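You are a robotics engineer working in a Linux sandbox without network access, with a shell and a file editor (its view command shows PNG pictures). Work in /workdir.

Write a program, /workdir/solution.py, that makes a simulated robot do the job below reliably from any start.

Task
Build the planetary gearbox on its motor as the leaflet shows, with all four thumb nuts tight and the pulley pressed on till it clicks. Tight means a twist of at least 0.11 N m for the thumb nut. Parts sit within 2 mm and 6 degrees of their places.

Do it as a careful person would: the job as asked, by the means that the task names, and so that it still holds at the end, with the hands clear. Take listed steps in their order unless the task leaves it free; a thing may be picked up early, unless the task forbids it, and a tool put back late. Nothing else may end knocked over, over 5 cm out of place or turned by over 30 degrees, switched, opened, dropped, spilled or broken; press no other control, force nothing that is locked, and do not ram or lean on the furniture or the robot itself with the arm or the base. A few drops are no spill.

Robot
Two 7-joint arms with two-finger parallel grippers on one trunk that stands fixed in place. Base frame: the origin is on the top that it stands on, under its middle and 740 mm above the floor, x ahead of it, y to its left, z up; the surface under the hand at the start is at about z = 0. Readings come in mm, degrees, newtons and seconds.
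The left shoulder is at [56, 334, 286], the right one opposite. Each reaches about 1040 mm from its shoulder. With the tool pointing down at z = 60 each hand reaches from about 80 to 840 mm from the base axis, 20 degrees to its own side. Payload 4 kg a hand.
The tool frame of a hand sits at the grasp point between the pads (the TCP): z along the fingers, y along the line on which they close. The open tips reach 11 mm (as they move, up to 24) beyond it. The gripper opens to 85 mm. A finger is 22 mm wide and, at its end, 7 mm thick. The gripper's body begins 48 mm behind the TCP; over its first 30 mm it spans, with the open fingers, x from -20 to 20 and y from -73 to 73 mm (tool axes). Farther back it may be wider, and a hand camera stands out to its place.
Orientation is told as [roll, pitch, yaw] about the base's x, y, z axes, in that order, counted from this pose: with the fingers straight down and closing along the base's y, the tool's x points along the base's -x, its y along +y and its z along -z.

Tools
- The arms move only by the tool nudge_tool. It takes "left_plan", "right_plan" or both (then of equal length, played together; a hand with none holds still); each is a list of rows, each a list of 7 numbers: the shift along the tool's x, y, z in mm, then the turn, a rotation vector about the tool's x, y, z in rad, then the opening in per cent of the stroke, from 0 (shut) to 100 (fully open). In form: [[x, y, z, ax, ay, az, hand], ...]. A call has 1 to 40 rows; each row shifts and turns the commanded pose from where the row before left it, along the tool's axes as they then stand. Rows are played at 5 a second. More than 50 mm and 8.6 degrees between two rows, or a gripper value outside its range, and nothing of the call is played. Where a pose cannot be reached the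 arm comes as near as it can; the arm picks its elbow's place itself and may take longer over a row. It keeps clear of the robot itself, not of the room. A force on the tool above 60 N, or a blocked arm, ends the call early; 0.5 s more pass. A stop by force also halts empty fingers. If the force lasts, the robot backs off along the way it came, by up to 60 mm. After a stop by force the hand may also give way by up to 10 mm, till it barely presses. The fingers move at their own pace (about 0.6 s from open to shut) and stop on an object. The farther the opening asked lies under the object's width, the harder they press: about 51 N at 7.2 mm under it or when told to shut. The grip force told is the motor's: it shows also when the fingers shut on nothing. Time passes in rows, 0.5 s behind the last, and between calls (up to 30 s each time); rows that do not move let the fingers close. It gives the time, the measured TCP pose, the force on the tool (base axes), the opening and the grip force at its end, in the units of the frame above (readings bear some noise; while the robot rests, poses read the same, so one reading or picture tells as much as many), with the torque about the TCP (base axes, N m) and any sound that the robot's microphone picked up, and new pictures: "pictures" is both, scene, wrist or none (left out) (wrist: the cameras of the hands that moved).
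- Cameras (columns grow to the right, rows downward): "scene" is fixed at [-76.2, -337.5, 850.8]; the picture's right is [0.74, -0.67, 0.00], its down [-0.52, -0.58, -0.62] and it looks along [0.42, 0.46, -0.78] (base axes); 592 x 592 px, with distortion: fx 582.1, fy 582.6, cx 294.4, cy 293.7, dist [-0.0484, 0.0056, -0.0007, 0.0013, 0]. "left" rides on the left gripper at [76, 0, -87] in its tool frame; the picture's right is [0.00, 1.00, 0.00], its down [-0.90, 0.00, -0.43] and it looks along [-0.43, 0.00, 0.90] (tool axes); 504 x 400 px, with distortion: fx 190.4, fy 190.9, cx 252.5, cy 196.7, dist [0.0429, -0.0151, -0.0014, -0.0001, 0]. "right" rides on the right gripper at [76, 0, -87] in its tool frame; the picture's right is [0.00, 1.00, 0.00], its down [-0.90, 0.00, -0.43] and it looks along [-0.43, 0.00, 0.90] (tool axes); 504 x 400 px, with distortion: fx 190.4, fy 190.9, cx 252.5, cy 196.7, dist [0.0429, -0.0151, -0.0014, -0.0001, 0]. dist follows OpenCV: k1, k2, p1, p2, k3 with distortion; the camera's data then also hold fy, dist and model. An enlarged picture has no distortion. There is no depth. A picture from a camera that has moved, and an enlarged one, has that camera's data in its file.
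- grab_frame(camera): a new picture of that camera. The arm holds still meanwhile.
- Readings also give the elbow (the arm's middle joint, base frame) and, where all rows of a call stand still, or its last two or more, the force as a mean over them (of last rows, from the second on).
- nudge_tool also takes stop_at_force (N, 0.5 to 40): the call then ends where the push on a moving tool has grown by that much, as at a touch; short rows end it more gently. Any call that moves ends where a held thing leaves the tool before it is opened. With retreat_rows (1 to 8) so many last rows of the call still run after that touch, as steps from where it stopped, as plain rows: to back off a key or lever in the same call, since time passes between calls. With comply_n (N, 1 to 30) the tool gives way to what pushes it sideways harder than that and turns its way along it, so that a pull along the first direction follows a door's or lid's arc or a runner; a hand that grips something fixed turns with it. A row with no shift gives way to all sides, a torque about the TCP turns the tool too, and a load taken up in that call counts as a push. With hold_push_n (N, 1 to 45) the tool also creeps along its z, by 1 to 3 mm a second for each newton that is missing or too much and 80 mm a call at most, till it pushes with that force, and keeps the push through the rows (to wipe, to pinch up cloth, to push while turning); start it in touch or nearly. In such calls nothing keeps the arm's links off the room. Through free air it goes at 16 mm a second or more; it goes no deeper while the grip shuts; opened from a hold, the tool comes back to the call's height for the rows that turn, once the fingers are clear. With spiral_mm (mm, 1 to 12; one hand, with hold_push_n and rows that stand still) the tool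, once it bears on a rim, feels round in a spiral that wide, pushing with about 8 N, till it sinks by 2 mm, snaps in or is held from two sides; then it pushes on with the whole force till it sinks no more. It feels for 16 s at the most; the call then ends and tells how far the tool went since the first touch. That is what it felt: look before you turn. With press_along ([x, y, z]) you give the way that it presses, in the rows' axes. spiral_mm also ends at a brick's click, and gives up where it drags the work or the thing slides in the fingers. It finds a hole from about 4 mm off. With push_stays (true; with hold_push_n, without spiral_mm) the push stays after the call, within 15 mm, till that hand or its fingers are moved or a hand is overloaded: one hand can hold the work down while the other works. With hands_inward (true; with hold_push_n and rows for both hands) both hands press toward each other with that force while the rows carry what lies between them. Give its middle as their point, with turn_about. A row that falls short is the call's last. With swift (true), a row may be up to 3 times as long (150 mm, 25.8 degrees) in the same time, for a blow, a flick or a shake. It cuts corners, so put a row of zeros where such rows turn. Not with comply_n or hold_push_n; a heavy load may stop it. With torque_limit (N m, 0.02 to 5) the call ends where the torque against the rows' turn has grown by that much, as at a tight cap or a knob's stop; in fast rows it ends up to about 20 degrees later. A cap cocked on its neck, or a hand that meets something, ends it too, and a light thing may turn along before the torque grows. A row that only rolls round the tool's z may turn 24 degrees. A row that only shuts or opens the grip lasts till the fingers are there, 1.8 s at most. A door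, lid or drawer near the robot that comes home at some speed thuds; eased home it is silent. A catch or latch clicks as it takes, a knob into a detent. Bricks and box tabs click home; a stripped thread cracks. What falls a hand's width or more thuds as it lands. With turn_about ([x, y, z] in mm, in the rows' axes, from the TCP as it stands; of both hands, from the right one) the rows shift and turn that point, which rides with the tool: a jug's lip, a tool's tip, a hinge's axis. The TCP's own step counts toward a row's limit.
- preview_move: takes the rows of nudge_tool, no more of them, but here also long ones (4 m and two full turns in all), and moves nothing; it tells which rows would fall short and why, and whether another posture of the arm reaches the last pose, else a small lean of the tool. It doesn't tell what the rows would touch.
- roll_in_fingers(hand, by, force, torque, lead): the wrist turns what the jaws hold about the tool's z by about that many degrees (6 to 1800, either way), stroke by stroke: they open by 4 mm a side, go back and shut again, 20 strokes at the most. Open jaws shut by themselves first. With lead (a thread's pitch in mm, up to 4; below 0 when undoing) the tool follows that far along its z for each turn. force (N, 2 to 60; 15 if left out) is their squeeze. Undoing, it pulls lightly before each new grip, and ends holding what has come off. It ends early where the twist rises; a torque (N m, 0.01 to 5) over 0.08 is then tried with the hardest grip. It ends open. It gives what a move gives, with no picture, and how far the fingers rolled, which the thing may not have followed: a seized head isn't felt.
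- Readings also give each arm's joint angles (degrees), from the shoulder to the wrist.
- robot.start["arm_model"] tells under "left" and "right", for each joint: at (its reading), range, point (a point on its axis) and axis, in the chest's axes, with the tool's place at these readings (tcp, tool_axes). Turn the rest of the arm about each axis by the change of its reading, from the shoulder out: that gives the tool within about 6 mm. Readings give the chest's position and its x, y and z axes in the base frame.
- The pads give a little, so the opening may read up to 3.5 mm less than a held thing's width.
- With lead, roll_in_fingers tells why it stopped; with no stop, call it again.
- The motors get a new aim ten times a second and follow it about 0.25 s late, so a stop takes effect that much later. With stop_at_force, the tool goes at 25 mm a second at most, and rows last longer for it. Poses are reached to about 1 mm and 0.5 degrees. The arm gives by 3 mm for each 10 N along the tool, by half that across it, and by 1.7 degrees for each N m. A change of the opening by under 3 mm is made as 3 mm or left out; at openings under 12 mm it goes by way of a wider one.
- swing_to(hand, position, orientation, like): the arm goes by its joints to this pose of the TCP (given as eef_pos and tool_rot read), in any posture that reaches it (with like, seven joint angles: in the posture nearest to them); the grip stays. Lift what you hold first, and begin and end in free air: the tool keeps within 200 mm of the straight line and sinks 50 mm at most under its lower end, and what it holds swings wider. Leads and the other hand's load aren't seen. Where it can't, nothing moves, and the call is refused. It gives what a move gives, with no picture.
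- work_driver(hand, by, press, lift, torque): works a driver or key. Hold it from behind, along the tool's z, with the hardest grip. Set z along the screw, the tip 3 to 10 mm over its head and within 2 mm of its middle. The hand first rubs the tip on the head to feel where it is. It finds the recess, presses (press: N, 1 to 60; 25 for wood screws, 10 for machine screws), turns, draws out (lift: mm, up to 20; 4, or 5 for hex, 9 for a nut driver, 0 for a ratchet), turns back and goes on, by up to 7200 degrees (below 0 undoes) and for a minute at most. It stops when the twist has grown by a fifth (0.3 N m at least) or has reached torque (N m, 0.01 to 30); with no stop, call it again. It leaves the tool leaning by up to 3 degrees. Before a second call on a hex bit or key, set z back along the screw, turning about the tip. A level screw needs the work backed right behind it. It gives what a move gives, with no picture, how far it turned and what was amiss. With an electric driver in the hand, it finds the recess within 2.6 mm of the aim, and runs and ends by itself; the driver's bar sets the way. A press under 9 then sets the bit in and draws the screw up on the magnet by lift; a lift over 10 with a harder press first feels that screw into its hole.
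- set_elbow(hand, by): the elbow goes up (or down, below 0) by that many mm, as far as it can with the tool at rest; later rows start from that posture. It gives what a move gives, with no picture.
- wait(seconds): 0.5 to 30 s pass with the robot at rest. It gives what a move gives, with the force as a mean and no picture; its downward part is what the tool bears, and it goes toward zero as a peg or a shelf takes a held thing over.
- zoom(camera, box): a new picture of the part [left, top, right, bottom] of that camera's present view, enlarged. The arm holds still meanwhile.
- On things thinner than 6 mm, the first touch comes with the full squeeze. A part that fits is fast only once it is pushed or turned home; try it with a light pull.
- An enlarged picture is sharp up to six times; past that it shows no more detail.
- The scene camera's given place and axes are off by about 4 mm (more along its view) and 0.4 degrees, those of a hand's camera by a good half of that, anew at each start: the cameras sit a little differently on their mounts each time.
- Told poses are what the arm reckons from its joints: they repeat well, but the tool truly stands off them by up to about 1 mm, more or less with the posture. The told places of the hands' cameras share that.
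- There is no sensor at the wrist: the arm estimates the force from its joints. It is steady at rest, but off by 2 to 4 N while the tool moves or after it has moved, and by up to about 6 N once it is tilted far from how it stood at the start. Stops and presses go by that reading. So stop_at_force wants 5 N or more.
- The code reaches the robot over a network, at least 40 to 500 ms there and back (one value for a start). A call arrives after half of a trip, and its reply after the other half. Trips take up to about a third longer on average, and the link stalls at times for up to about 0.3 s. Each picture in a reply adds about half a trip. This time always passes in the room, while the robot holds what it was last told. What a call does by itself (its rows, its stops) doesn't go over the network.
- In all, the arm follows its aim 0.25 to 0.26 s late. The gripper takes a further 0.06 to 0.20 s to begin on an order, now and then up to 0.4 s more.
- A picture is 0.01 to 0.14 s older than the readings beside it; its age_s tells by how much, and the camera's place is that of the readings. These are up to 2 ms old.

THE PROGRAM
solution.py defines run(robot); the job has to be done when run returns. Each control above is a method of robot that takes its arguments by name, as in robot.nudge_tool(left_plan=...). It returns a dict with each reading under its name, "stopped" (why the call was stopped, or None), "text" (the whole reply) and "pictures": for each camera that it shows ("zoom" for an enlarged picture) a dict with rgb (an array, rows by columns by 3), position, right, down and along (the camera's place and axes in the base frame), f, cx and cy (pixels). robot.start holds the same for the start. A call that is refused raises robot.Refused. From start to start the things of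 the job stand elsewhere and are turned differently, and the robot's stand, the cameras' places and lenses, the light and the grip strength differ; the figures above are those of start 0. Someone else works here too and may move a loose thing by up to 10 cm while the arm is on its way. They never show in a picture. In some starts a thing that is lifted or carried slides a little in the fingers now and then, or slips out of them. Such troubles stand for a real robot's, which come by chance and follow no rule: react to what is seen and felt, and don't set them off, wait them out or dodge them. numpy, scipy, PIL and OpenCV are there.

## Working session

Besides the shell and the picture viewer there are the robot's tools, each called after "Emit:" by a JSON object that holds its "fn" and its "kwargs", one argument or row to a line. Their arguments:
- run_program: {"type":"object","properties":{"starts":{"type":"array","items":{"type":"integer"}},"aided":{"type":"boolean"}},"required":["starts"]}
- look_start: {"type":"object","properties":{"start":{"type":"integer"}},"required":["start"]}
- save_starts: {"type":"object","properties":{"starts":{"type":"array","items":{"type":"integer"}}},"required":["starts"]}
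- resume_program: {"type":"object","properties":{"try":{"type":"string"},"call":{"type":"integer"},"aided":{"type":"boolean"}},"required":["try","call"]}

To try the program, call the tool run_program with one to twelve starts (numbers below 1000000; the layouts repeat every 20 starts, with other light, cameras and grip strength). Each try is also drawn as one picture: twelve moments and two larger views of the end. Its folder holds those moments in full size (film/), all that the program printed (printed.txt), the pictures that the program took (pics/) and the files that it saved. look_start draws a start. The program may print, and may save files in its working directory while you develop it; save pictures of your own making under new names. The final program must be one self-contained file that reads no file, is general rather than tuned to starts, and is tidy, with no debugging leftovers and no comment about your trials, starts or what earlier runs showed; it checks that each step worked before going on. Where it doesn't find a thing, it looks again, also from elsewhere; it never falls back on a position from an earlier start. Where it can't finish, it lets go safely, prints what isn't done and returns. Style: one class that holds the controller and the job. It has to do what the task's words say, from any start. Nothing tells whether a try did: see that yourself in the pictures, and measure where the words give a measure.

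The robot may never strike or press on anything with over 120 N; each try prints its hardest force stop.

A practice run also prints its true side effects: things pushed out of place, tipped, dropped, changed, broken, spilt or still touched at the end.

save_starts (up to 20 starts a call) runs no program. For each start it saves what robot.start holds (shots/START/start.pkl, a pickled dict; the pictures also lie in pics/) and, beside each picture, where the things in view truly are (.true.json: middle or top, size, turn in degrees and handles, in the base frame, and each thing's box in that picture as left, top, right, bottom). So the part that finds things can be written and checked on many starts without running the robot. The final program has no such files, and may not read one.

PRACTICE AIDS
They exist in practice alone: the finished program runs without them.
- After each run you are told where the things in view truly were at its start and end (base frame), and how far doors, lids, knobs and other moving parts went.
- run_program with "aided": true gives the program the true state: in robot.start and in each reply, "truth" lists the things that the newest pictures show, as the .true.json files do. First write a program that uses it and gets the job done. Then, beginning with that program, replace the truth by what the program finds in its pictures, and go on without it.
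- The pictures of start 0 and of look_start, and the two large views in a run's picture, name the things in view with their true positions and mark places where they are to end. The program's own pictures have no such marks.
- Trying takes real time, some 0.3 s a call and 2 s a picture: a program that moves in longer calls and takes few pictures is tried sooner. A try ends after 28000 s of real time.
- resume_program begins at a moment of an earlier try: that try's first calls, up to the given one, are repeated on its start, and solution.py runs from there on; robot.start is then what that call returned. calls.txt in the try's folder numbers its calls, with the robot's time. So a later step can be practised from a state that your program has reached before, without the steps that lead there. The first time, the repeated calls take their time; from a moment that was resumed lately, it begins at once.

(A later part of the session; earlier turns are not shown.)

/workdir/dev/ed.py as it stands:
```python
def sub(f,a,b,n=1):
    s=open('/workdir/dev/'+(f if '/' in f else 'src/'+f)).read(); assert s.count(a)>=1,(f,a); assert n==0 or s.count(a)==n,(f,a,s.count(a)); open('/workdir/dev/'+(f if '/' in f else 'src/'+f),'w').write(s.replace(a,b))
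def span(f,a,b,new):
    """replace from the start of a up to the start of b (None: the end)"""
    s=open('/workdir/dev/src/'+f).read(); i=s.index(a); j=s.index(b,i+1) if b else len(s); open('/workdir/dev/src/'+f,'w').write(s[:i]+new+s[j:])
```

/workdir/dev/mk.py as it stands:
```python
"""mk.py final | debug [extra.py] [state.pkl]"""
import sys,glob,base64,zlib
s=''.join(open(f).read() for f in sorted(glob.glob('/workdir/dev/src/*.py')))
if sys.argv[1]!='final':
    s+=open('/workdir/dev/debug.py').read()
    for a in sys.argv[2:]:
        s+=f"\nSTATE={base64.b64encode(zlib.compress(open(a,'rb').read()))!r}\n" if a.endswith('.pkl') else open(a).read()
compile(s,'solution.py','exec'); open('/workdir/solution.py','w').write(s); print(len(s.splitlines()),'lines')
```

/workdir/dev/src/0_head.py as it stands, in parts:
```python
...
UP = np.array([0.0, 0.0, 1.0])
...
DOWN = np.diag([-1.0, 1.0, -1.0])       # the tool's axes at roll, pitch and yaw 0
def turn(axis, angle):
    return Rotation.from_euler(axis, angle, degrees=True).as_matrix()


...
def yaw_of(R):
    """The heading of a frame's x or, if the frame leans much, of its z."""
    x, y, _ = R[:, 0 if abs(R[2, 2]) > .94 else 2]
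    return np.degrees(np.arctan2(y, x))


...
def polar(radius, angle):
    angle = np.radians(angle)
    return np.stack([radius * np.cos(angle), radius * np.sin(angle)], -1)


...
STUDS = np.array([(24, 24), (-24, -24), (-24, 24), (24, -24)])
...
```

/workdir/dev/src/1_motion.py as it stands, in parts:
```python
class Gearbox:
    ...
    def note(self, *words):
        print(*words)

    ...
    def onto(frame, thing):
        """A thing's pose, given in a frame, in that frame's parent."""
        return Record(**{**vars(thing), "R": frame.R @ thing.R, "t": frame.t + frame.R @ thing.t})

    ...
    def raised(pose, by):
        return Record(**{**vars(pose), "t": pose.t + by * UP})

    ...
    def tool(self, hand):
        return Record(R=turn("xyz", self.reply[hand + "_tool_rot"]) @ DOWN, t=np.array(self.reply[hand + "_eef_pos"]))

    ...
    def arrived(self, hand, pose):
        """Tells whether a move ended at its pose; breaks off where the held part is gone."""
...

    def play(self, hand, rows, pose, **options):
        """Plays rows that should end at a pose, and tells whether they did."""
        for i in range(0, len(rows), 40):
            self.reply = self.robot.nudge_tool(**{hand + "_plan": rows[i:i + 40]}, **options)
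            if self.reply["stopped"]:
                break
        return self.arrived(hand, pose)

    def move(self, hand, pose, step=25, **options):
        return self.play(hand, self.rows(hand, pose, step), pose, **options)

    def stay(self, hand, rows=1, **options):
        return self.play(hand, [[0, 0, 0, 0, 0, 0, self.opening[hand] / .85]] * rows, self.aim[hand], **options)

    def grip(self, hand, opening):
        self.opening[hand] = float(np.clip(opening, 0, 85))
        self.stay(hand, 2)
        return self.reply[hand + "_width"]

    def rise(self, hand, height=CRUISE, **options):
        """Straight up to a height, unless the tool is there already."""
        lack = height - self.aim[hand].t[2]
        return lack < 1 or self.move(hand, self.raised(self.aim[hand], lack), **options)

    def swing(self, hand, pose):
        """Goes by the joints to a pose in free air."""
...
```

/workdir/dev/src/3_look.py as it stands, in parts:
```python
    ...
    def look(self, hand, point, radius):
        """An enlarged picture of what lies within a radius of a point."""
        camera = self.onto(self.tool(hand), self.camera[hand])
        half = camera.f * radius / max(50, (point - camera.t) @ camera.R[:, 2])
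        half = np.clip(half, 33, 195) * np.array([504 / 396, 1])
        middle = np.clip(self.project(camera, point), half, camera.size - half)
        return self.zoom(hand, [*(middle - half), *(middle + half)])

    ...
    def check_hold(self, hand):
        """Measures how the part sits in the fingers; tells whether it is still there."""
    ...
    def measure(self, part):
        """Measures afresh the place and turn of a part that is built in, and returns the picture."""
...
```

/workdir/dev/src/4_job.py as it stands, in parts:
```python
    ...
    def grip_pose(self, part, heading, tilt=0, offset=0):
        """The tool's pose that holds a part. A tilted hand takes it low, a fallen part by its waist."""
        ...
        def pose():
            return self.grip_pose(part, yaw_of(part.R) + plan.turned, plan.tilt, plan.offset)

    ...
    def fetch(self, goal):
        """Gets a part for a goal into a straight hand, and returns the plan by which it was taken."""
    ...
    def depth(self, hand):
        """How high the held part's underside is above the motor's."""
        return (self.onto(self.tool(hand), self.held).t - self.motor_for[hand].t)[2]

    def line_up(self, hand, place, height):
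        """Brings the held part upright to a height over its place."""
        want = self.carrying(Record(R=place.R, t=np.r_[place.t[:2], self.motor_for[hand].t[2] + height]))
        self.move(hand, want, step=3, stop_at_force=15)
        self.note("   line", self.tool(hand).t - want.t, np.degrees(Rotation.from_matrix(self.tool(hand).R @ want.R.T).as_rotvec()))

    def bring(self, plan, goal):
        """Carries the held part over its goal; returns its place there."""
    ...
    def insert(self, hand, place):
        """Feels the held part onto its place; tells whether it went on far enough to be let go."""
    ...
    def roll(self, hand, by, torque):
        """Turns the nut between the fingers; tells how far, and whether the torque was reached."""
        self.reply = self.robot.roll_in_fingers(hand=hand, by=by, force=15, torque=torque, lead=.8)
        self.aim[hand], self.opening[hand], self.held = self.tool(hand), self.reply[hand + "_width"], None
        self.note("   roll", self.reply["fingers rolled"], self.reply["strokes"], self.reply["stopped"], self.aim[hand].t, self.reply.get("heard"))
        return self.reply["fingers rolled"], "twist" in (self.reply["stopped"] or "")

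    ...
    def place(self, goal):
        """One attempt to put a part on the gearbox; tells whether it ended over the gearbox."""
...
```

```bash
cd /workdir/dev; cat > x4.py <<'E'
def main(g):
    carrier=g.built[1]; k=sum(p.kind=='planet' for p in g.built); g.measure(carrier)
    angle=yaw_of(carrier.R)+120*k
    goal=Record(kind='planet',R=turn('z',angle),t=np.r_[carrier.t[:2]+polar(15.75,angle),56])
    g.note('sun',g.built[0].t,'carrier',carrier.t)
    plan=g.fetch(goal); hand=plan.hand; place=g.bring(plan,goal); M=g.motor_for[hand]
    rad=M.R@np.r_[polar(1,angle),0]; tan=np.cross(UP,rad)
    for dr,dt,spin in [(0,0,s) for s in (15,0,7,-7,-15)]+[(a,b,s) for s in (15,0) for a,b in ((-1,0),(1,0),(0,1),(0,-1))]:
        trial=Record(R=turn('z',spin)@place.R,t=place.t+dr*rad+dt*tan)
        g.line_up(hand,trial,80); f0=np.array(g.reply[hand+'_contact_force'])
        g.move(hand,g.raised(g.aim[hand],-12.5),step=2.5,stop_at_force=9)
        e=g.onto(g.tool(hand),g.held).t-place.t; f=np.array(g.reply[hand+'_contact_force'])-f0
        g.note('TRY',dr,dt,spin,'depth',g.depth(hand),'err',e@rad,e@tan,'F',f,bool(g.reply['stopped']))
    g.line_up(hand,place,84); g.check_hold(hand); g.measure(carrier)
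E
python mk.py debug x4.py ../runs/020_start9/state_156.pkl; awk '/== state 156/,/== state 235/' ../runs/020_start9/log.txt | grep -v '^      #' | grep -E 'measure|hold|true in|lower|inspect|seat|true planet' | cut -c1-150 | head -24; grep 'ring teeth' ../runs/020_start9/log.txt
```

```text
1405 lines
      true planet [354.0, 223.0, 9.0] yaw 112.00 tilt 0 [0.0, 17.0]
      true planet [354.0, 223.0, 9.0] yaw 112.00 tilt 0 [0.0, 17.0]
hold planet moved [-1.    0.2   0.05] tilt 0.28 spin 0.42 0.70 | free [-1.42  0.23  0.72] 0.34 0.70
      true in hand [-0.67 -0.04  0.12] tilt 0 yaw 0.46 w 12.80
seat cost 3.14 heading 308.92
hold planet moved [-0.06  0.25  0.07] tilt 0.14 spin 0.47 0.63 | free [-0.73  0.2   1.12] 0.20 0.67
      true in hand [-0.33  0.56 -0.45] tilt 0 yaw 0.30 w 12.80
   lower (0, 0, 0) 70.83 [-0.9, 2.3, 3.1] stopped
   lower (0.8, 0, 1) 71.94 [-2.2, 3.1, 2.8] stopped
   lower (-0.8, 0, -1) 70.73 [-0.1, 2.4, 2.4] stopped
      true planet [262.0, 123.0, 73.0] yaw 76.00 tilt 1 [64.0, 81.0]
inspect planet [-0.47 -0.4   8.  ] 0.08 168.21 0.66
      true planet [262.0, 123.0, 73.0] yaw 76.00 tilt 1 [64.0, 81.0]
      true planet [262.0, 123.0, 73.0] yaw 76.00 tilt 1 [64.0, 81.0]
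hold planet moved [-1.26  0.42  0.03] tilt 0.38 spin -1.55 0.66 | free [-1.38  0.56  0.54] 1.53 0.67
      true in hand [ 0.04  0.03 -0.11] tilt 1 yaw 0.83 w 12.80
seat cost 3.16 heading 300.39
hold planet moved [-0.    0.35  0.04] tilt 0.26 spin -0.25 0.68 | free [-0.53  0.42  0.73] 0.24 0.66
      true in hand [ 0.21  0.93 -0.55] tilt 1 yaw 1.08 w 12.80
   lower (0, 0, 0) 71.36 [-0.6, 1.0, 3.2] stopped
   lower (0.8, 0, 1) 71.83 [0.4, 0.5, 1.5] stopped
   lower (-0.8, 0, -1) 71.14 [-1.2, 2.3, 2.4] stopped
      true planet [263.0, 124.0, 80.0] yaw 19.00 tilt 7 [70.0, 90.0]
inspect planet [ 0.16  0.36 16.21] 1.92 170.53 0.59
ring teeth 2.64 0.11
```

Emit:
{"fn": "resume_program", "kwargs": {
  "try": "020_start9",
  "call": 156,
  "aided": true
}}

```text
start 9: the program ran to its end; ended at 433 s after 46 calls; force stops 0; side effects: gb planet1 is still touched; picture: runs/024_start9/film.png
truly, at the start (base frame, mm): sun gear middle [372.0, 325.0, 9.0], turned 37.0 degrees; planet carrier middle [318.0, 463.0, 14.0], turned 53.0 degrees; ring gear middle [279.0, 286.0, 9.0], turned 17.0 degrees; planet gear middle [332.0, 373.0, 9.0], turned -164.0 degrees; planet gear middle [354.0, 223.0, 9.0], turned 112.0 degrees; planet gear middle [397.0, 202.0, 9.0], turned -62.0 degrees; output plate middle [389.0, 3.0, 17.0], turned -76.0 degrees; gearbox cover middle [374.0, -147.0, 12.0], turned -94.0 degrees; output bearing middle [260.0, -15.0, 15.0], turned -90.0 degrees; thumb nut middle [360.0, 78.0, 7.0], turned 127.0 degrees; thumb nut middle [205.0, 102.0, 7.0], turned -91.0 degrees; thumb nut middle [362.0, -63.0, 7.0], turned 179.0 degrees; thumb nut middle [109.0, 143.0, 7.0], turned 13.0 degrees; belt pulley middle [200.0, 38.0,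 9.0], turned -87.0 degrees; leaflet middle [561.0, 115.0, 133.0], turned -90.0 degrees
truly, at the end (base frame, mm): sun gear middle [270.0, 110.0, 65.0], turned -21.0 degrees; planet carrier middle [270.0, 110.0, 64.0], turned -96.0 degrees; ring gear middle [270.0, 110.0, 59.0], turned 0.0 degrees; planet gear middle [332.0, 373.0, 9.0], turned -164.0 degrees; planet gear middle [263.0, 124.0, 93.0], turned 61.0 degrees; planet gear middle [285.0, 109.0, 65.0], turned -3.0 degrees; output plate middle [389.0, 3.0, 17.0], turned -76.0 degrees; gearbox cover middle [374.0, -147.0, 12.0], turned -94.0 degrees; output bearing middle [260.0, -15.0, 15.0], turned -90.0 degrees; thumb nut middle [360.0, 78.0, 7.0], turned 127.0 degrees; thumb nut middle [205.0, 102.0, 7.0], turned -91.0 degrees; thumb nut middle [362.0, -63.0, 7.0], turned 179.0 degrees; thumb nut middle [109.0, 143.0, 7.0], turned 13.0 degrees; belt pulley middle [200.0, 38.0, 9.0], turned -87.0 degrees; leaflet middle [561.0, 115.0, 133.0], turned -90.0 degrees
```

```bash
cd /workdir/runs/024_start9; grep -E '^(TRY|sun|measure|hold|      true in|check)' log.txt | cut -c1-150; grep -E 'stop_at_force.: 9' log.txt | head -3 | cut -c1-330
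```

```text
measure carrier [-0.06  0.23 50.01] -1.22 0.71
sun [ 0.    0.07 56.  ] carrier [-0.06  0.23 50.01]
check planet [355.28 223.14  -0.05] 21.94 0.61 0.75
check planet [354.99 222.56  -0.06] 20.96 0.66 0.86
hold planet moved [-0.98  0.32  0.04] tilt 0.23 spin 0.46 0.75 | free [-1.4   0.29  0.67] 0.25 0.74
      true in hand [-0.09 -0.16  0.09] tilt 0 yaw 0.58 w 12.80
hold planet moved [-0.    0.27  0.03] tilt 0.28 spin -0.05 0.68 | free [-0.34  0.18  0.68] 0.71 0.68
      true in hand [ 0.21  0.72 -0.23] tilt 0 yaw 0.53 w 12.80
TRY 0 0 15 depth 72.86 err 0.42 0.09 F [-0.3  0.6  1.1] True
TRY 0 0 0 depth 72.44 err 0.48 -0.30 F [-0.3  0.7  3.5] True
TRY 0 0 7 depth 77.64 err -1.60 0.23 F [ 0.6 -0.2  1. ] True
TRY 0 0 -7 depth 72.07 err 1.82 0.17 F [-0.6  0.8  1.5] True
TRY 0 0 -15 depth 77.15 err -2.03 0.16 F [ 0.7 -1.1  1.9] True
TRY -1 0 15 depth 67.65 err 0.28 0.12 F [ 0.  -0.6  1.4] False
TRY 1 0 15 depth 68.35 err 1.70 -0.20 F [ 0.3 -0.2  4.1] False
TRY 0 1 15 depth 67.55 err 1.01 0.63 F [-0.3 -0.2  3.5] False
TRY 0 -1 15 depth 67.65 err 1.02 -1.65 F [0.9 0.5 3.3] False
TRY -1 0 0 depth 68.24 err -0.05 -0.16 F [-0.4  0.1  1.6] False
TRY 1 0 0 depth 68.44 err 1.99 -0.34 F [ 0.8 -0.7  2.6] False
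TRY 0 1 0 depth 68.04 err 1.05 0.61 F [ 1.6 -2.1  3.4] False
TRY 0 -1 0 depth 75.54 err 0.78 -0.93 F [-0.4  1.6  0.4] True
hold planet moved [-0.66  0.29 -0.  ] tilt 0.21 spin 1.38 0.73 | free [-0.72  0.47 -0.03] 0.71 0.74
      true in hand [ 0.    0.47 -0.64] tilt 1 yaw 1.05 w 12.80
measure carrier [-0.25  0.45 50.01] -4.85 0.68
      #175 t383 nudge l [265.1, 121.7, 109.5] [-0.2, -0.2, 133.2] F[0.3, 1.2, 1.7] w12.8/24 J[47, 18, 2, 131, -1, 32, 2] {'stop_at_force': 9} stopped in row 5 (left hand): the force on the tool changed by as much as was asked; the commanded pose now lies on the row's line, as far along as the tool got 
      #177 t387 nudge l [264.6, 121.8, 109.1] [-0.3, 0.3, 118.3] F[0.4, 0.5, 2.0] w12.8/24 J[44, 18, -2, 131, 2, 31, 15] {'stop_at_force': 9} stopped in row 5 (left hand): the force on the tool changed by as much as was asked; the commanded pose now lies on the row's line, as far along as the tool got 
      #179 t390 nudge l [265.6, 120.0, 114.3] [0.1, 0.3, 125.1] F[0.0, 0.6, -0.5] w12.8/24 J[45, 17, -1, 130, 0, 32, 9] {'stop_at_force': 9} stopped in row 4 (left hand): the force on the tool changed by as much as was asked; the commanded pose now lies on the row's line, as far along as the tool got 
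```

```bash
cd /workdir/runs; cat 02*/log.txt | grep -o 'stopped[ :].*' | sed 's/row [0-9]*/row N/; s/(left hand)\|(right hand)//; s/[0-9.]\+/#/g' | cut -c1-330 | sort | uniq -c | sort -rn | head -12; cat 020*/log.txt | grep ' roll_' | grep -o '} .*' | sed 's/[0-9.]\+/#/g' | cut -c1-250 | sort | uniq -c; grep -A22 '^#175 ' 024_start9/text.txt | sed -n '2,22p' | cut -c1-200 | grep -v '^right'
```

```text
     48 stopped in row N : the force on the tool changed by as much as was asked; the commanded pose now lies on the row's line, as far along as the tool got 
      6 stopped in row N : the held thing left the tool; the commanded pose is now the measured one 
      1 stopped in row N : the force on the tool passed its limit at # N (the readings are from after the stop); the commanded pose is now the measured one 
      1 stopped in row N : the arm was blocked (hand on something outside); the commanded pose is now the measured one 
      1 stopped : the held thing left the tool; the commanded pose is now the measured one thud
      1 stopped : the arm was blocked; the commanded pose is now the measured one 
     60 }  
     56 } the twist at the wrist rose to the torque asked for 
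t: 383.2
left_eef_pos: [265.1, 121.7, 109.5]
left_tool_rot: [-0.2, -0.2, 133.2]
left_contact_force: [0.3, 1.2, 1.7]
left_wrist_torque: [-0.07, 0.09, 0.08]
left_width: 12.8
left_grip_force: 24.0
left_joint angles: [47.0, 17.7, 2.1, 130.7, -0.9, 31.9, 2.5]
left_elbow: [151.0, 240.0, 687.2]
left joints allow a turn about the tool's z of: [260.0, -270.0]
chest position: [-0.0, -0.1, 285.8]
chest axes: [[1.0, 0.0, 0.0], [0.0, 1.0, 0.0], [0.0, 0.0, 1.0]]
stopped in row 5 (left hand): the force on the tool changed by as much as was asked; the commanded pose now lies on the row's line, as far along as the tool got
```

```bash
cd /workdir/dev; python - <<'E'
from ed import *
span('1_motion.py','    def play(','    def grip(','''    def move(self, hand, pose, step=25, **options):
        """Goes straight to a pose, and tells whether it got there."""
        start, rows = self.aim[hand], self.rows(hand, pose, step)
        for i in range(0, len(rows), 40):
            self.reply = self.robot.nudge_tool(**{hand + "_plan": rows[i:i + 40]}, **options)
            if self.reply["stopped"]:
                break
        reached = self.arrived(hand, pose)
        if "row's line" in (self.reply["stopped"] or ""):       # after a touch the command stays on its line
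            way = pose.t - start.t
            share = np.clip((self.aim[hand].t - start.t) @ way / (way @ way + 1e-9), 0, 1)
            twist = Rotation.from_matrix(start.R.T @ pose.R).as_rotvec()
            self.aim[hand] = Record(R=start.R @ Rotation.from_rotvec(share * twist).as_matrix(), t=start.t + share * way)
        return reached

''')
sub('1_motion.py','''        self.stay(hand, 2)
''','''        self.reply = self.robot.nudge_tool(**{hand + "_plan": 2 * self.rows(hand, self.aim[hand], 1)})
        self.arrived(hand, self.aim[hand])
''')
E
cat > x4.py <<'E'
def main(g):
    carrier=g.built[1]; k=sum(p.kind=='planet' for p in g.built); g.measure(carrier)
    angle=yaw_of(carrier.R)+120*k
    goal=Record(kind='planet',R=turn('z',angle),t=np.r_[carrier.t[:2]+polar(15.75,angle),56])
    plan=g.fetch(goal); hand=plan.hand; place=g.bring(plan,goal); M=g.motor_for[hand]
    rad=M.R@np.r_[polar(1,angle),0]; tan=np.cross(UP,rad); g.note('rad',rad,'place',place.t)
    def rep(tag,f0,look=False):
        e=g.onto(g.tool(hand),g.held).t-place.t; f=np.array(g.reply[hand+'_contact_force'])-f0; w=''
        if look:
            g.look(hand,M.t+75*UP,52)
            w=' '.join(f"{x['name'][:8]}{x['centre']} t{x['tilt']} y{x['yaw']:.0f} {x['foot_top_z']}" for x in g.robot.truth if x['name'] in('planet carrier','sun gear') or x['name']=='planet gear' and x['centre'][2]>68)
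        g.note('TRY',tag,'d',g.depth(hand),'err',e@rad,e@tan,'F',np.r_[f@rad,f@tan,f[2]],w)
    for dr,dt,spin in [(0,0,15),(-.7,0,15),(.7,0,15),(0,.7,15),(0,-.7,15),(0,0,0)]:
        trial=Record(R=turn('z',spin)@place.R,t=place.t+dr*rad+dt*tan)
        g.line_up(hand,trial,86); g.line_up(hand,trial,80); f0=np.array(g.reply[hand+'_contact_force']); rep((dr,dt,spin),f0)
        for i in range(5):
            g.move(hand,g.raised(g.aim[hand],-2.5),step=2.5); F=g.reply[hand+'_contact_force'][2]-f0[2]; rep('',f0,F>6)
            if F>9: break
    g.line_up(hand,place,84); g.measure(carrier)
E
python mk.py debug x4.py ../runs/020_start9/state_156.pkl
```

```text
1412 lines
```

Emit:
{"fn": "resume_program", "kwargs": {
  "try": "020_start9",
  "call": 156,
  "aided": true
}}

```text
start 9: the program ran to its end; ended at 444 s after 65 calls; force stops 0; side effects: gb planet1 is still touched; picture: runs/025_start9/film.png
truly, at the start (base frame, mm): sun gear middle [372.0, 325.0, 9.0], turned 37.0 degrees; planet carrier middle [318.0, 463.0, 14.0], turned 53.0 degrees; ring gear middle [279.0, 286.0, 9.0], turned 17.0 degrees; planet gear middle [332.0, 373.0, 9.0], turned -164.0 degrees; planet gear middle [354.0, 223.0, 9.0], turned 112.0 degrees; planet gear middle [397.0, 202.0, 9.0], turned -62.0 degrees; output plate middle [389.0, 3.0, 17.0], turned -76.0 degrees; gearbox cover middle [374.0, -147.0, 12.0], turned -94.0 degrees; output bearing middle [260.0, -15.0, 15.0], turned -90.0 degrees; thumb nut middle [360.0, 78.0, 7.0], turned 127.0 degrees; thumb nut middle [205.0, 102.0, 7.0], turned -91.0 degrees; thumb nut middle [362.0, -63.0, 7.0], turned 179.0 degrees; thumb nut middle [109.0, 143.0, 7.0], turned 13.0 degrees; belt pulley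 middle [200.0, 38.0, 9.0], turned -87.0 degrees; leaflet middle [561.0, 115.0, 133.0], turned -90.0 degrees
truly, at the end (base frame, mm): sun gear middle [270.0, 110.0, 65.0], turned -22.0 degrees; planet carrier middle [270.0, 110.0, 64.0], turned -95.0 degrees; ring gear middle [270.0, 110.0, 59.0], turned 0.0 degrees; planet gear middle [332.0, 373.0, 9.0], turned -164.0 degrees; planet gear middle [264.0, 124.0, 91.0], turned 61.0 degrees; planet gear middle [286.0, 109.0, 65.0], turned -3.0 degrees; output plate middle [389.0, 3.0, 17.0], turned -76.0 degrees; gearbox cover middle [374.0, -147.0, 12.0], turned -94.0 degrees; output bearing middle [260.0, -15.0, 15.0], turned -90.0 degrees; thumb nut middle [360.0, 78.0, 7.0], turned 127.0 degrees; thumb nut middle [205.0, 102.0, 7.0], turned -91.0 degrees; thumb nut middle [362.0, -63.0, 7.0], turned 179.0 degrees; thumb nut middle [109.0, 143.0, 7.0], turned 13.0 degrees; belt pulley middle [200.0, 38.0, 9.0], turned -87.0 degrees; leaflet middle [561.0, 115.0, 133.0], turned -90.0 degrees
```

```bash
cd /workdir/runs/025_start9; grep -E '^(TRY|rad|measure|.*Error)' log.txt | cut -c1-250
```

```text
measure carrier [-0.02  0.23 50.01] -1.18 0.70
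rad [-0.48  0.88  0.  ] place [263.6  123.48  56.02]
TRY (0, 0, 15) d 80.45 err -0.22 -0.40 F [0. 0. 0.] 
TRY  d 77.55 err -0.27 -0.49 F [-0.08  0.27  0.  ] 
TRY  d 76.95 err -0.30 -0.13 F [1.17 0.05 5.4 ] 
TRY  d 71.96 err 0.35 0.13 F [0.41 0.34 0.4 ] 
TRY  d 69.95 err -0.22 -0.18 F [-0.66  0.25  0.8 ] 
TRY  d 67.55 err -0.03 -0.05 F [-0.51 -0.52  0.7 ] 
TRY (-0.7, 0, 15) d 79.75 err -0.80 -0.20 F [0. 0. 0.] 
TRY  d 77.75 err -0.76 -0.34 F [-0.08  0.27  0.4 ] 
TRY  d 76.16 err -0.79 -0.50 F [-0.77 -0.15  3.1 ] 
TRY  d 72.15 err -0.26 -0.27 F [-0.38 -0.7   1.  ] 
TRY  d 70.05 err -0.31 -0.35 F [-1.15 -0.85  0.1 ] 
TRY  d 69.65 err -0.37 -0.37 F [ 0.14 -0.99  5.4 ] 
TRY (0.7, 0, 15) d 79.15 err 0.86 -0.08 F [0. 0. 0.] 
TRY  d 77.35 err 0.68 -0.21 F [-0.75  0.29 -0.1 ] 
TRY  d 74.75 err 0.33 -0.02 F [-1.72 -0.66 -0.1 ] 
TRY  d 72.05 err 0.46 0.02 F [-0.88 -0.77 -0.4 ] 
TRY  d 69.75 err 0.33 -0.02 F [-1.09 -0.54  0.3 ] 
TRY  d 69.15 err 0.18 0.01 F [ 0.73 -0.97  5.6 ] 
TRY (0, 0.7, 15) d 79.05 err -0.08 1.12 F [0. 0. 0.] 
TRY  d 76.95 err -0.22 1.08 F [-0.06 -0.31  0.5 ] 
TRY  d 73.85 err -0.09 0.89 F [-0.14 -0.26  0.5 ] 
TRY  d 71.85 err 0.01 1.07 F [0.18 0.13 1.1 ] 
TRY  d 70.05 err -0.40 0.95 F [0.41 0.34 3.  ] 
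TRY  d 69.75 err -0.41 1.02 F [1.58 0.39 8.4 ] sun gear[270.0, 110.0, 65.0] t0 y-17 [56.0, 73.0] planet c[270.0, 110.0, 64.0] t0 y-90 [50.0, 78.0] planet g[263.0, 123.0, 78.0] t5 y75 [69.0, 88.0]
TRY (0, -0.7, 15) d 79.15 err -0.43 -1.20 F [0. 0. 0.] 
TRY  d 76.65 err -0.70 -1.28 F [0.37 0.26 0.9 ] 
TRY  d 76.15 err -0.57 -0.73 F [0.96 0.5  4.4 ] 
TRY  d 71.56 err -0.12 -0.52 F [-0.13  0.18  0.4 ] 
TRY  d 70.55 err -0.73 -0.70 F [1.32 0.54 5.5 ] 
TRY  d 70.45 err -0.70 -0.76 F [ 2.36  0.99 11.3 ] sun gear[270.0, 110.0, 65.0] t0 y-20 [56.0, 73.0] planet c[270.0, 110.0, 64.0] t0 y-94 [50.0, 78.0] planet g[264.0, 124.0, 79.0] t6 y75 [69.0, 89.0]
TRY (0, 0, 0) d 78.47 err -0.72 -0.42 F [0. 0. 0.] 
TRY  d 76.26 err -0.88 -0.37 F [-0.41 -0.34  0.8 ] 
TRY  d 73.77 err 0.05 -0.05 F [-0.55 -0.38  0.6 ] 
TRY  d 70.97 err 0.08 -0.40 F [-0.65  0.47  1.  ] 
TRY  d 70.56 err -0.61 -0.52 F [0.46 0.43 6.1 ] sun gear[270.0, 110.0, 65.0] t0 y-22 [56.0, 73.0] planet c[270.0, 110.0, 64.0] t0 y-94 [50.0, 78.0] planet g[264.0, 124.0, 79.0] t6 y61 [69.0, 89.0]
TRY  d 70.16 err -0.52 -0.56 F [ 1.73  0.88 11.4 ] sun gear[270.0, 110.0, 65.0] t0 y-22 [56.0, 73.0] planet c[270.0, 110.0, 64.0] t0 y-94 [50.0, 78.0] planet g[264.0, 124.0, 79.0] t6 y61 [69.0, 89.0]
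measure carrier [-0.05  0.09 50.01] -3.87 0.61
```

```bash
cd /workdir/dev; awk '/== state 317/,/== state 358/' ../runs/020_start2/log.txt | grep -E 'roll_' | cut -c1-140; cat > x5.py <<'E'
def main(g):
    goal=Record(kind='nut',R=np.eye(3),t=np.r_[STUDS[0],90])
    plan=g.fetch(goal); hand=plan.hand; place=g.bring(plan,goal); g.insert(hand,place); R=g.aim[hand].R
    def yaw():
        g.look(hand,place.t,30); c=[x for x in g.robot.truth if x['name']=='thumb nut' and x['centre'][2]>80]
        return [(x['yaw'],x['centre'][2]) for x in c]
    for _ in range(3):
        if g.roll(hand,1800,.13)[1]: break
    pose=g.grip_pose(place,yaw_of(R@DOWN)+180)
    for rep in range(2):
        g.rise(hand,150); g.swing(hand,g.raised(pose,32)); g.opening[hand]=28; g.move(hand,pose,step=5,stop_at_force=10)
        g.note('T open',g.reply[hand+'_wrist_torque'],g.reply[hand+'_contact_force'],yaw())
        w=g.grip(hand,0); g.note('T shut',w,g.reply[hand+'_grip_force'],g.reply[hand+'_wrist_torque'],g.reply[hand+'_contact_force'],yaw())
        for i in range(9):
            a=g.aim[hand]; g.move(hand,Record(R=turn('z',-3)@a.R,t=a.t)); T=g.reply[hand+'_wrist_torque']
            g.note('T',i,g.reply[hand+'_tool_rot'][2],T,g.reply[hand+'_contact_force'],g.reply[hand+'_width'],yaw(),g.reply.get('heard'))
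            if abs(T[2])>.25: break
        g.grip(hand,28); g.note('T after',g.reply[hand+'_wrist_torque'],yaw())
        if rep==0:
            g.move(hand,pose)
            for force,torque in ((15,.2),(50,.2),(50,.15)):
                g.reply=g.robot.roll_in_fingers(hand=hand,by=60,force=force,torque=torque,lead=.8); g.aim[hand]=g.tool(hand); g.opening[hand]=g.reply[hand+'_width']
                g.note('T roll',force,torque,g.reply['fingers rolled'],g.reply['stopped'],g.reply.get('heard'),yaw())
                g.move(hand,pose)
E
python mk.py debug x5.py ../runs/020_start2/state_317.pkl
```

```text
      #337 t596 roll_ r [344.9, 34.9, 119.6] [0.1, 0.4, 22.5] F[2.0, 0.0, 0.0] w29.1/0 J[84, 41, 52, 100, -38, 58, -175] {'by': 1800, 'force
      #338 t666 roll_ r [346.0, 35.1, 116.9] [0.8, 0.8, 22.4] F[3.3, -0.5, -0.1] w29.1/0 J[82, 41, 50, 100, -38, 58, -175] {'by': 1800, 'for
      #339 t704 roll_ r [345.0, 34.2, 116.2] [0.4, -0.8, 108.1] F[3.1, 0.8, 1.3] w29.1/0 J[67, 34, 24, 100, -19, 50, -106] {'by': 1800, 'for
      #343 t724 roll_ r [345.2, 35.3, 117.6] [0.0, -0.2, -145.0] F[2.8, -0.7, 0.2] w29.1/0 J[54, 33, 3, 99, -2, 48, -14] {'by': 90, 'force':
      #347 t738 roll_ r [344.6, 35.2, 118.0] [0.1, 0.1, 142.7] F[2.1, -1.3, 0.2] w29.1/0 J[63, 34, 16, 99, -11, 49, -79] {'by': 90, 'force':
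      #351 t753 roll_ r [344.6, 34.9, 117.4] [0.3, 0.0, 143.0] F[1.5, -2.2, 0.2] w29.1/0 J[64, 34, 18, 99, -13, 49, -78] {'by': 90, 'force':
      #355 t770 roll_ r [344.7, 34.7, 117.6] [-0.1, -0.1, 142.7] F[2.1, -1.1, 1.3] w29.1/0 J[62, 33, 16, 100, -12, 49, -79] {'by': 90, 'forc
1417 lines
```

Emit:
{"fn": "resume_program", "kwargs": {
  "try": "020_start2",
  "call": 317,
  "aided": true
}}

```text
start 2: the program ran to its end; ended at 767 s after 68 calls; force stops 1, the hardest at 60 N; side effects: none; picture: runs/026_start2/film.png
truly, at the start (base frame, mm): sun gear middle [477.0, 157.0, 9.0], turned 46.0 degrees; planet carrier middle [429.0, -81.0, 14.0], turned 65.0 degrees; ring gear middle [373.0, 373.0, 9.0], turned -32.0 degrees; planet gear middle [368.0, 147.0, 9.0], turned -64.0 degrees; planet gear middle [178.0, 309.0, 9.0], turned -101.0 degrees; planet gear middle [447.0, 16.0, 9.0], turned -29.0 degrees; output plate middle [477.0, 265.0, 17.0], turned 159.0 degrees; gearbox cover middle [216.0, 28.0, 12.0], turned -1.0 degrees; output bearing middle [310.0, -115.0, 15.0], turned -90.0 degrees; thumb nut middle [287.0, -259.0, 7.0], turned 123.0 degrees; thumb nut middle [357.0, -247.0, 7.0], turned -92.0 degrees; thumb nut middle [455.0, 95.0, 7.0], turned 6.0 degrees; thumb nut middle [270.0, -174.0, 7.0], turned 61.0 degrees; belt pulley middle [401.0, 67.0, 9.0], turned 119.0 degrees; leaflet middle [608.0, -19.0, 133.0], turned -92.0 degrees
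truly, at the end (base frame, mm): sun gear middle [320.0, 10.0, 65.0], turned 82.0 degrees; planet carrier middle [320.0, 10.0, 64.0], turned 39.0 degrees; ring gear middle [320.0, 10.0, 59.0], turned -90.0 degrees; planet gear middle [310.0, 22.0, 65.0], turned -119.0 degrees; planet gear middle [315.0, -5.0, 65.0], turned 118.0 degrees; planet gear middle [336.0, 12.0, 65.0], turned 0.0 degrees; output plate middle [321.0, 10.0, 90.0], turned 159.0 degrees; gearbox cover middle [320.0, 10.0, 79.0], turned 180.0 degrees; output bearing middle [321.0, 10.0, 87.0], turned -51.0 degrees; thumb nut middle [287.0, -259.0, 7.0], turned 123.0 degrees; thumb nut middle [344.0, 34.0, 96.0], turned -71.0 degrees; thumb nut middle [455.0, 95.0, 7.0], turned 6.0 degrees; thumb nut middle [270.0, -174.0, 7.0], turned 61.0 degrees; belt pulley middle [401.0, 67.0, 9.0], turned 119.0 degrees; leaflet middle [608.0, -19.0, 133.0], turned -92.0 degrees
```

```bash
cd /workdir/runs/026_start2; grep -E '^(T |   roll|   lower|.*Error)' log.txt | cut -c1-200
```

```text
   lower (0, 0, 0) 95.10 [2.3, -1.4, -0.2] stopped
   roll 930.00 6 None [345.7  35.  120. ] None
   roll 900.00 6 None [344.4  34.5 117.5] None
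   roll 322.00 4 the twist at the wrist rose to the torque asked for [344.9  35.1 115.8] None
T open [0.56, 0.35, 0.07] [1.9, -2.7, -0.1] [(-55.0, 96.0)]
T shut 19.50 38.80 [0.36, 0.51, 0.11] [4.0, -1.5, 1.3] [(-55.0, 96.0)]
T 0 -130.00 [0.54, 0.6, 0.18] [3.7, -2.9, 1.0] 19.50 [(-55.0, 96.0)] None
T 1 -133.00 [0.3, 0.55, 0.07] [2.4, 0.0, -1.3] 19.20 [(-55.0, 96.0)] None
T 2 -136.00 [0.37, 0.52, 0.04] [2.6, -1.4, 0.0] 19.20 [(-56.0, 96.0)] None
T 3 -138.80 [0.53, 0.53, 0.02] [2.1, -1.9, 1.4] 19.20 [(-57.0, 96.0)] None
T 4 -142.00 [0.35, 0.46, 0.15] [4.6, -1.3, -0.3] 19.50 [(-60.0, 96.0)] None
T 5 -144.90 [0.08, 0.39, 0.0] [4.1, -0.5, 0.1] 19.50 [(-62.0, 96.0)] None
T 6 -148.00 [0.31, 0.4, 0.16] [4.6, -2.2, 2.4] 19.50 [(-64.0, 96.0)] None
T 7 -150.80 [0.55, 0.13, 0.17] [2.3, -3.3, 1.4] 19.50 [(-64.0, 96.0)] None
T 8 -153.90 [0.14, 0.35, 0.22] [1.8, -0.6, 1.9] 19.50 [(-65.0, 96.0)] None
T after [0.18, 0.41, -0.07] [(-65.0, 96.0)]
T roll 15 0.20 60.00 None None [(-69.0, 96.0)]
T roll 50 0.20 1.00 the twist at the wrist rose to the torque asked for None [(-70.0, 96.0)]
T roll 50 0.15 1.00 the twist at the wrist rose to the torque asked for None [(-71.0, 96.0)]
T open [-0.04, 0.37, -0.03] [1.3, 0.2, -0.5] [(-71.0, 96.0)]
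T shut 19.20 38.80 [0.14, 0.49, 0.02] [1.5, -1.3, 1.2] [(-71.0, 96.0)]
T 0 -130.10 [0.0, 0.5, 0.28] [2.7, -0.4, 0.0] 19.20 [(-71.0, 96.0)] None
T after [0.02, 0.55, 0.05] [(-71.0, 96.0)]
```

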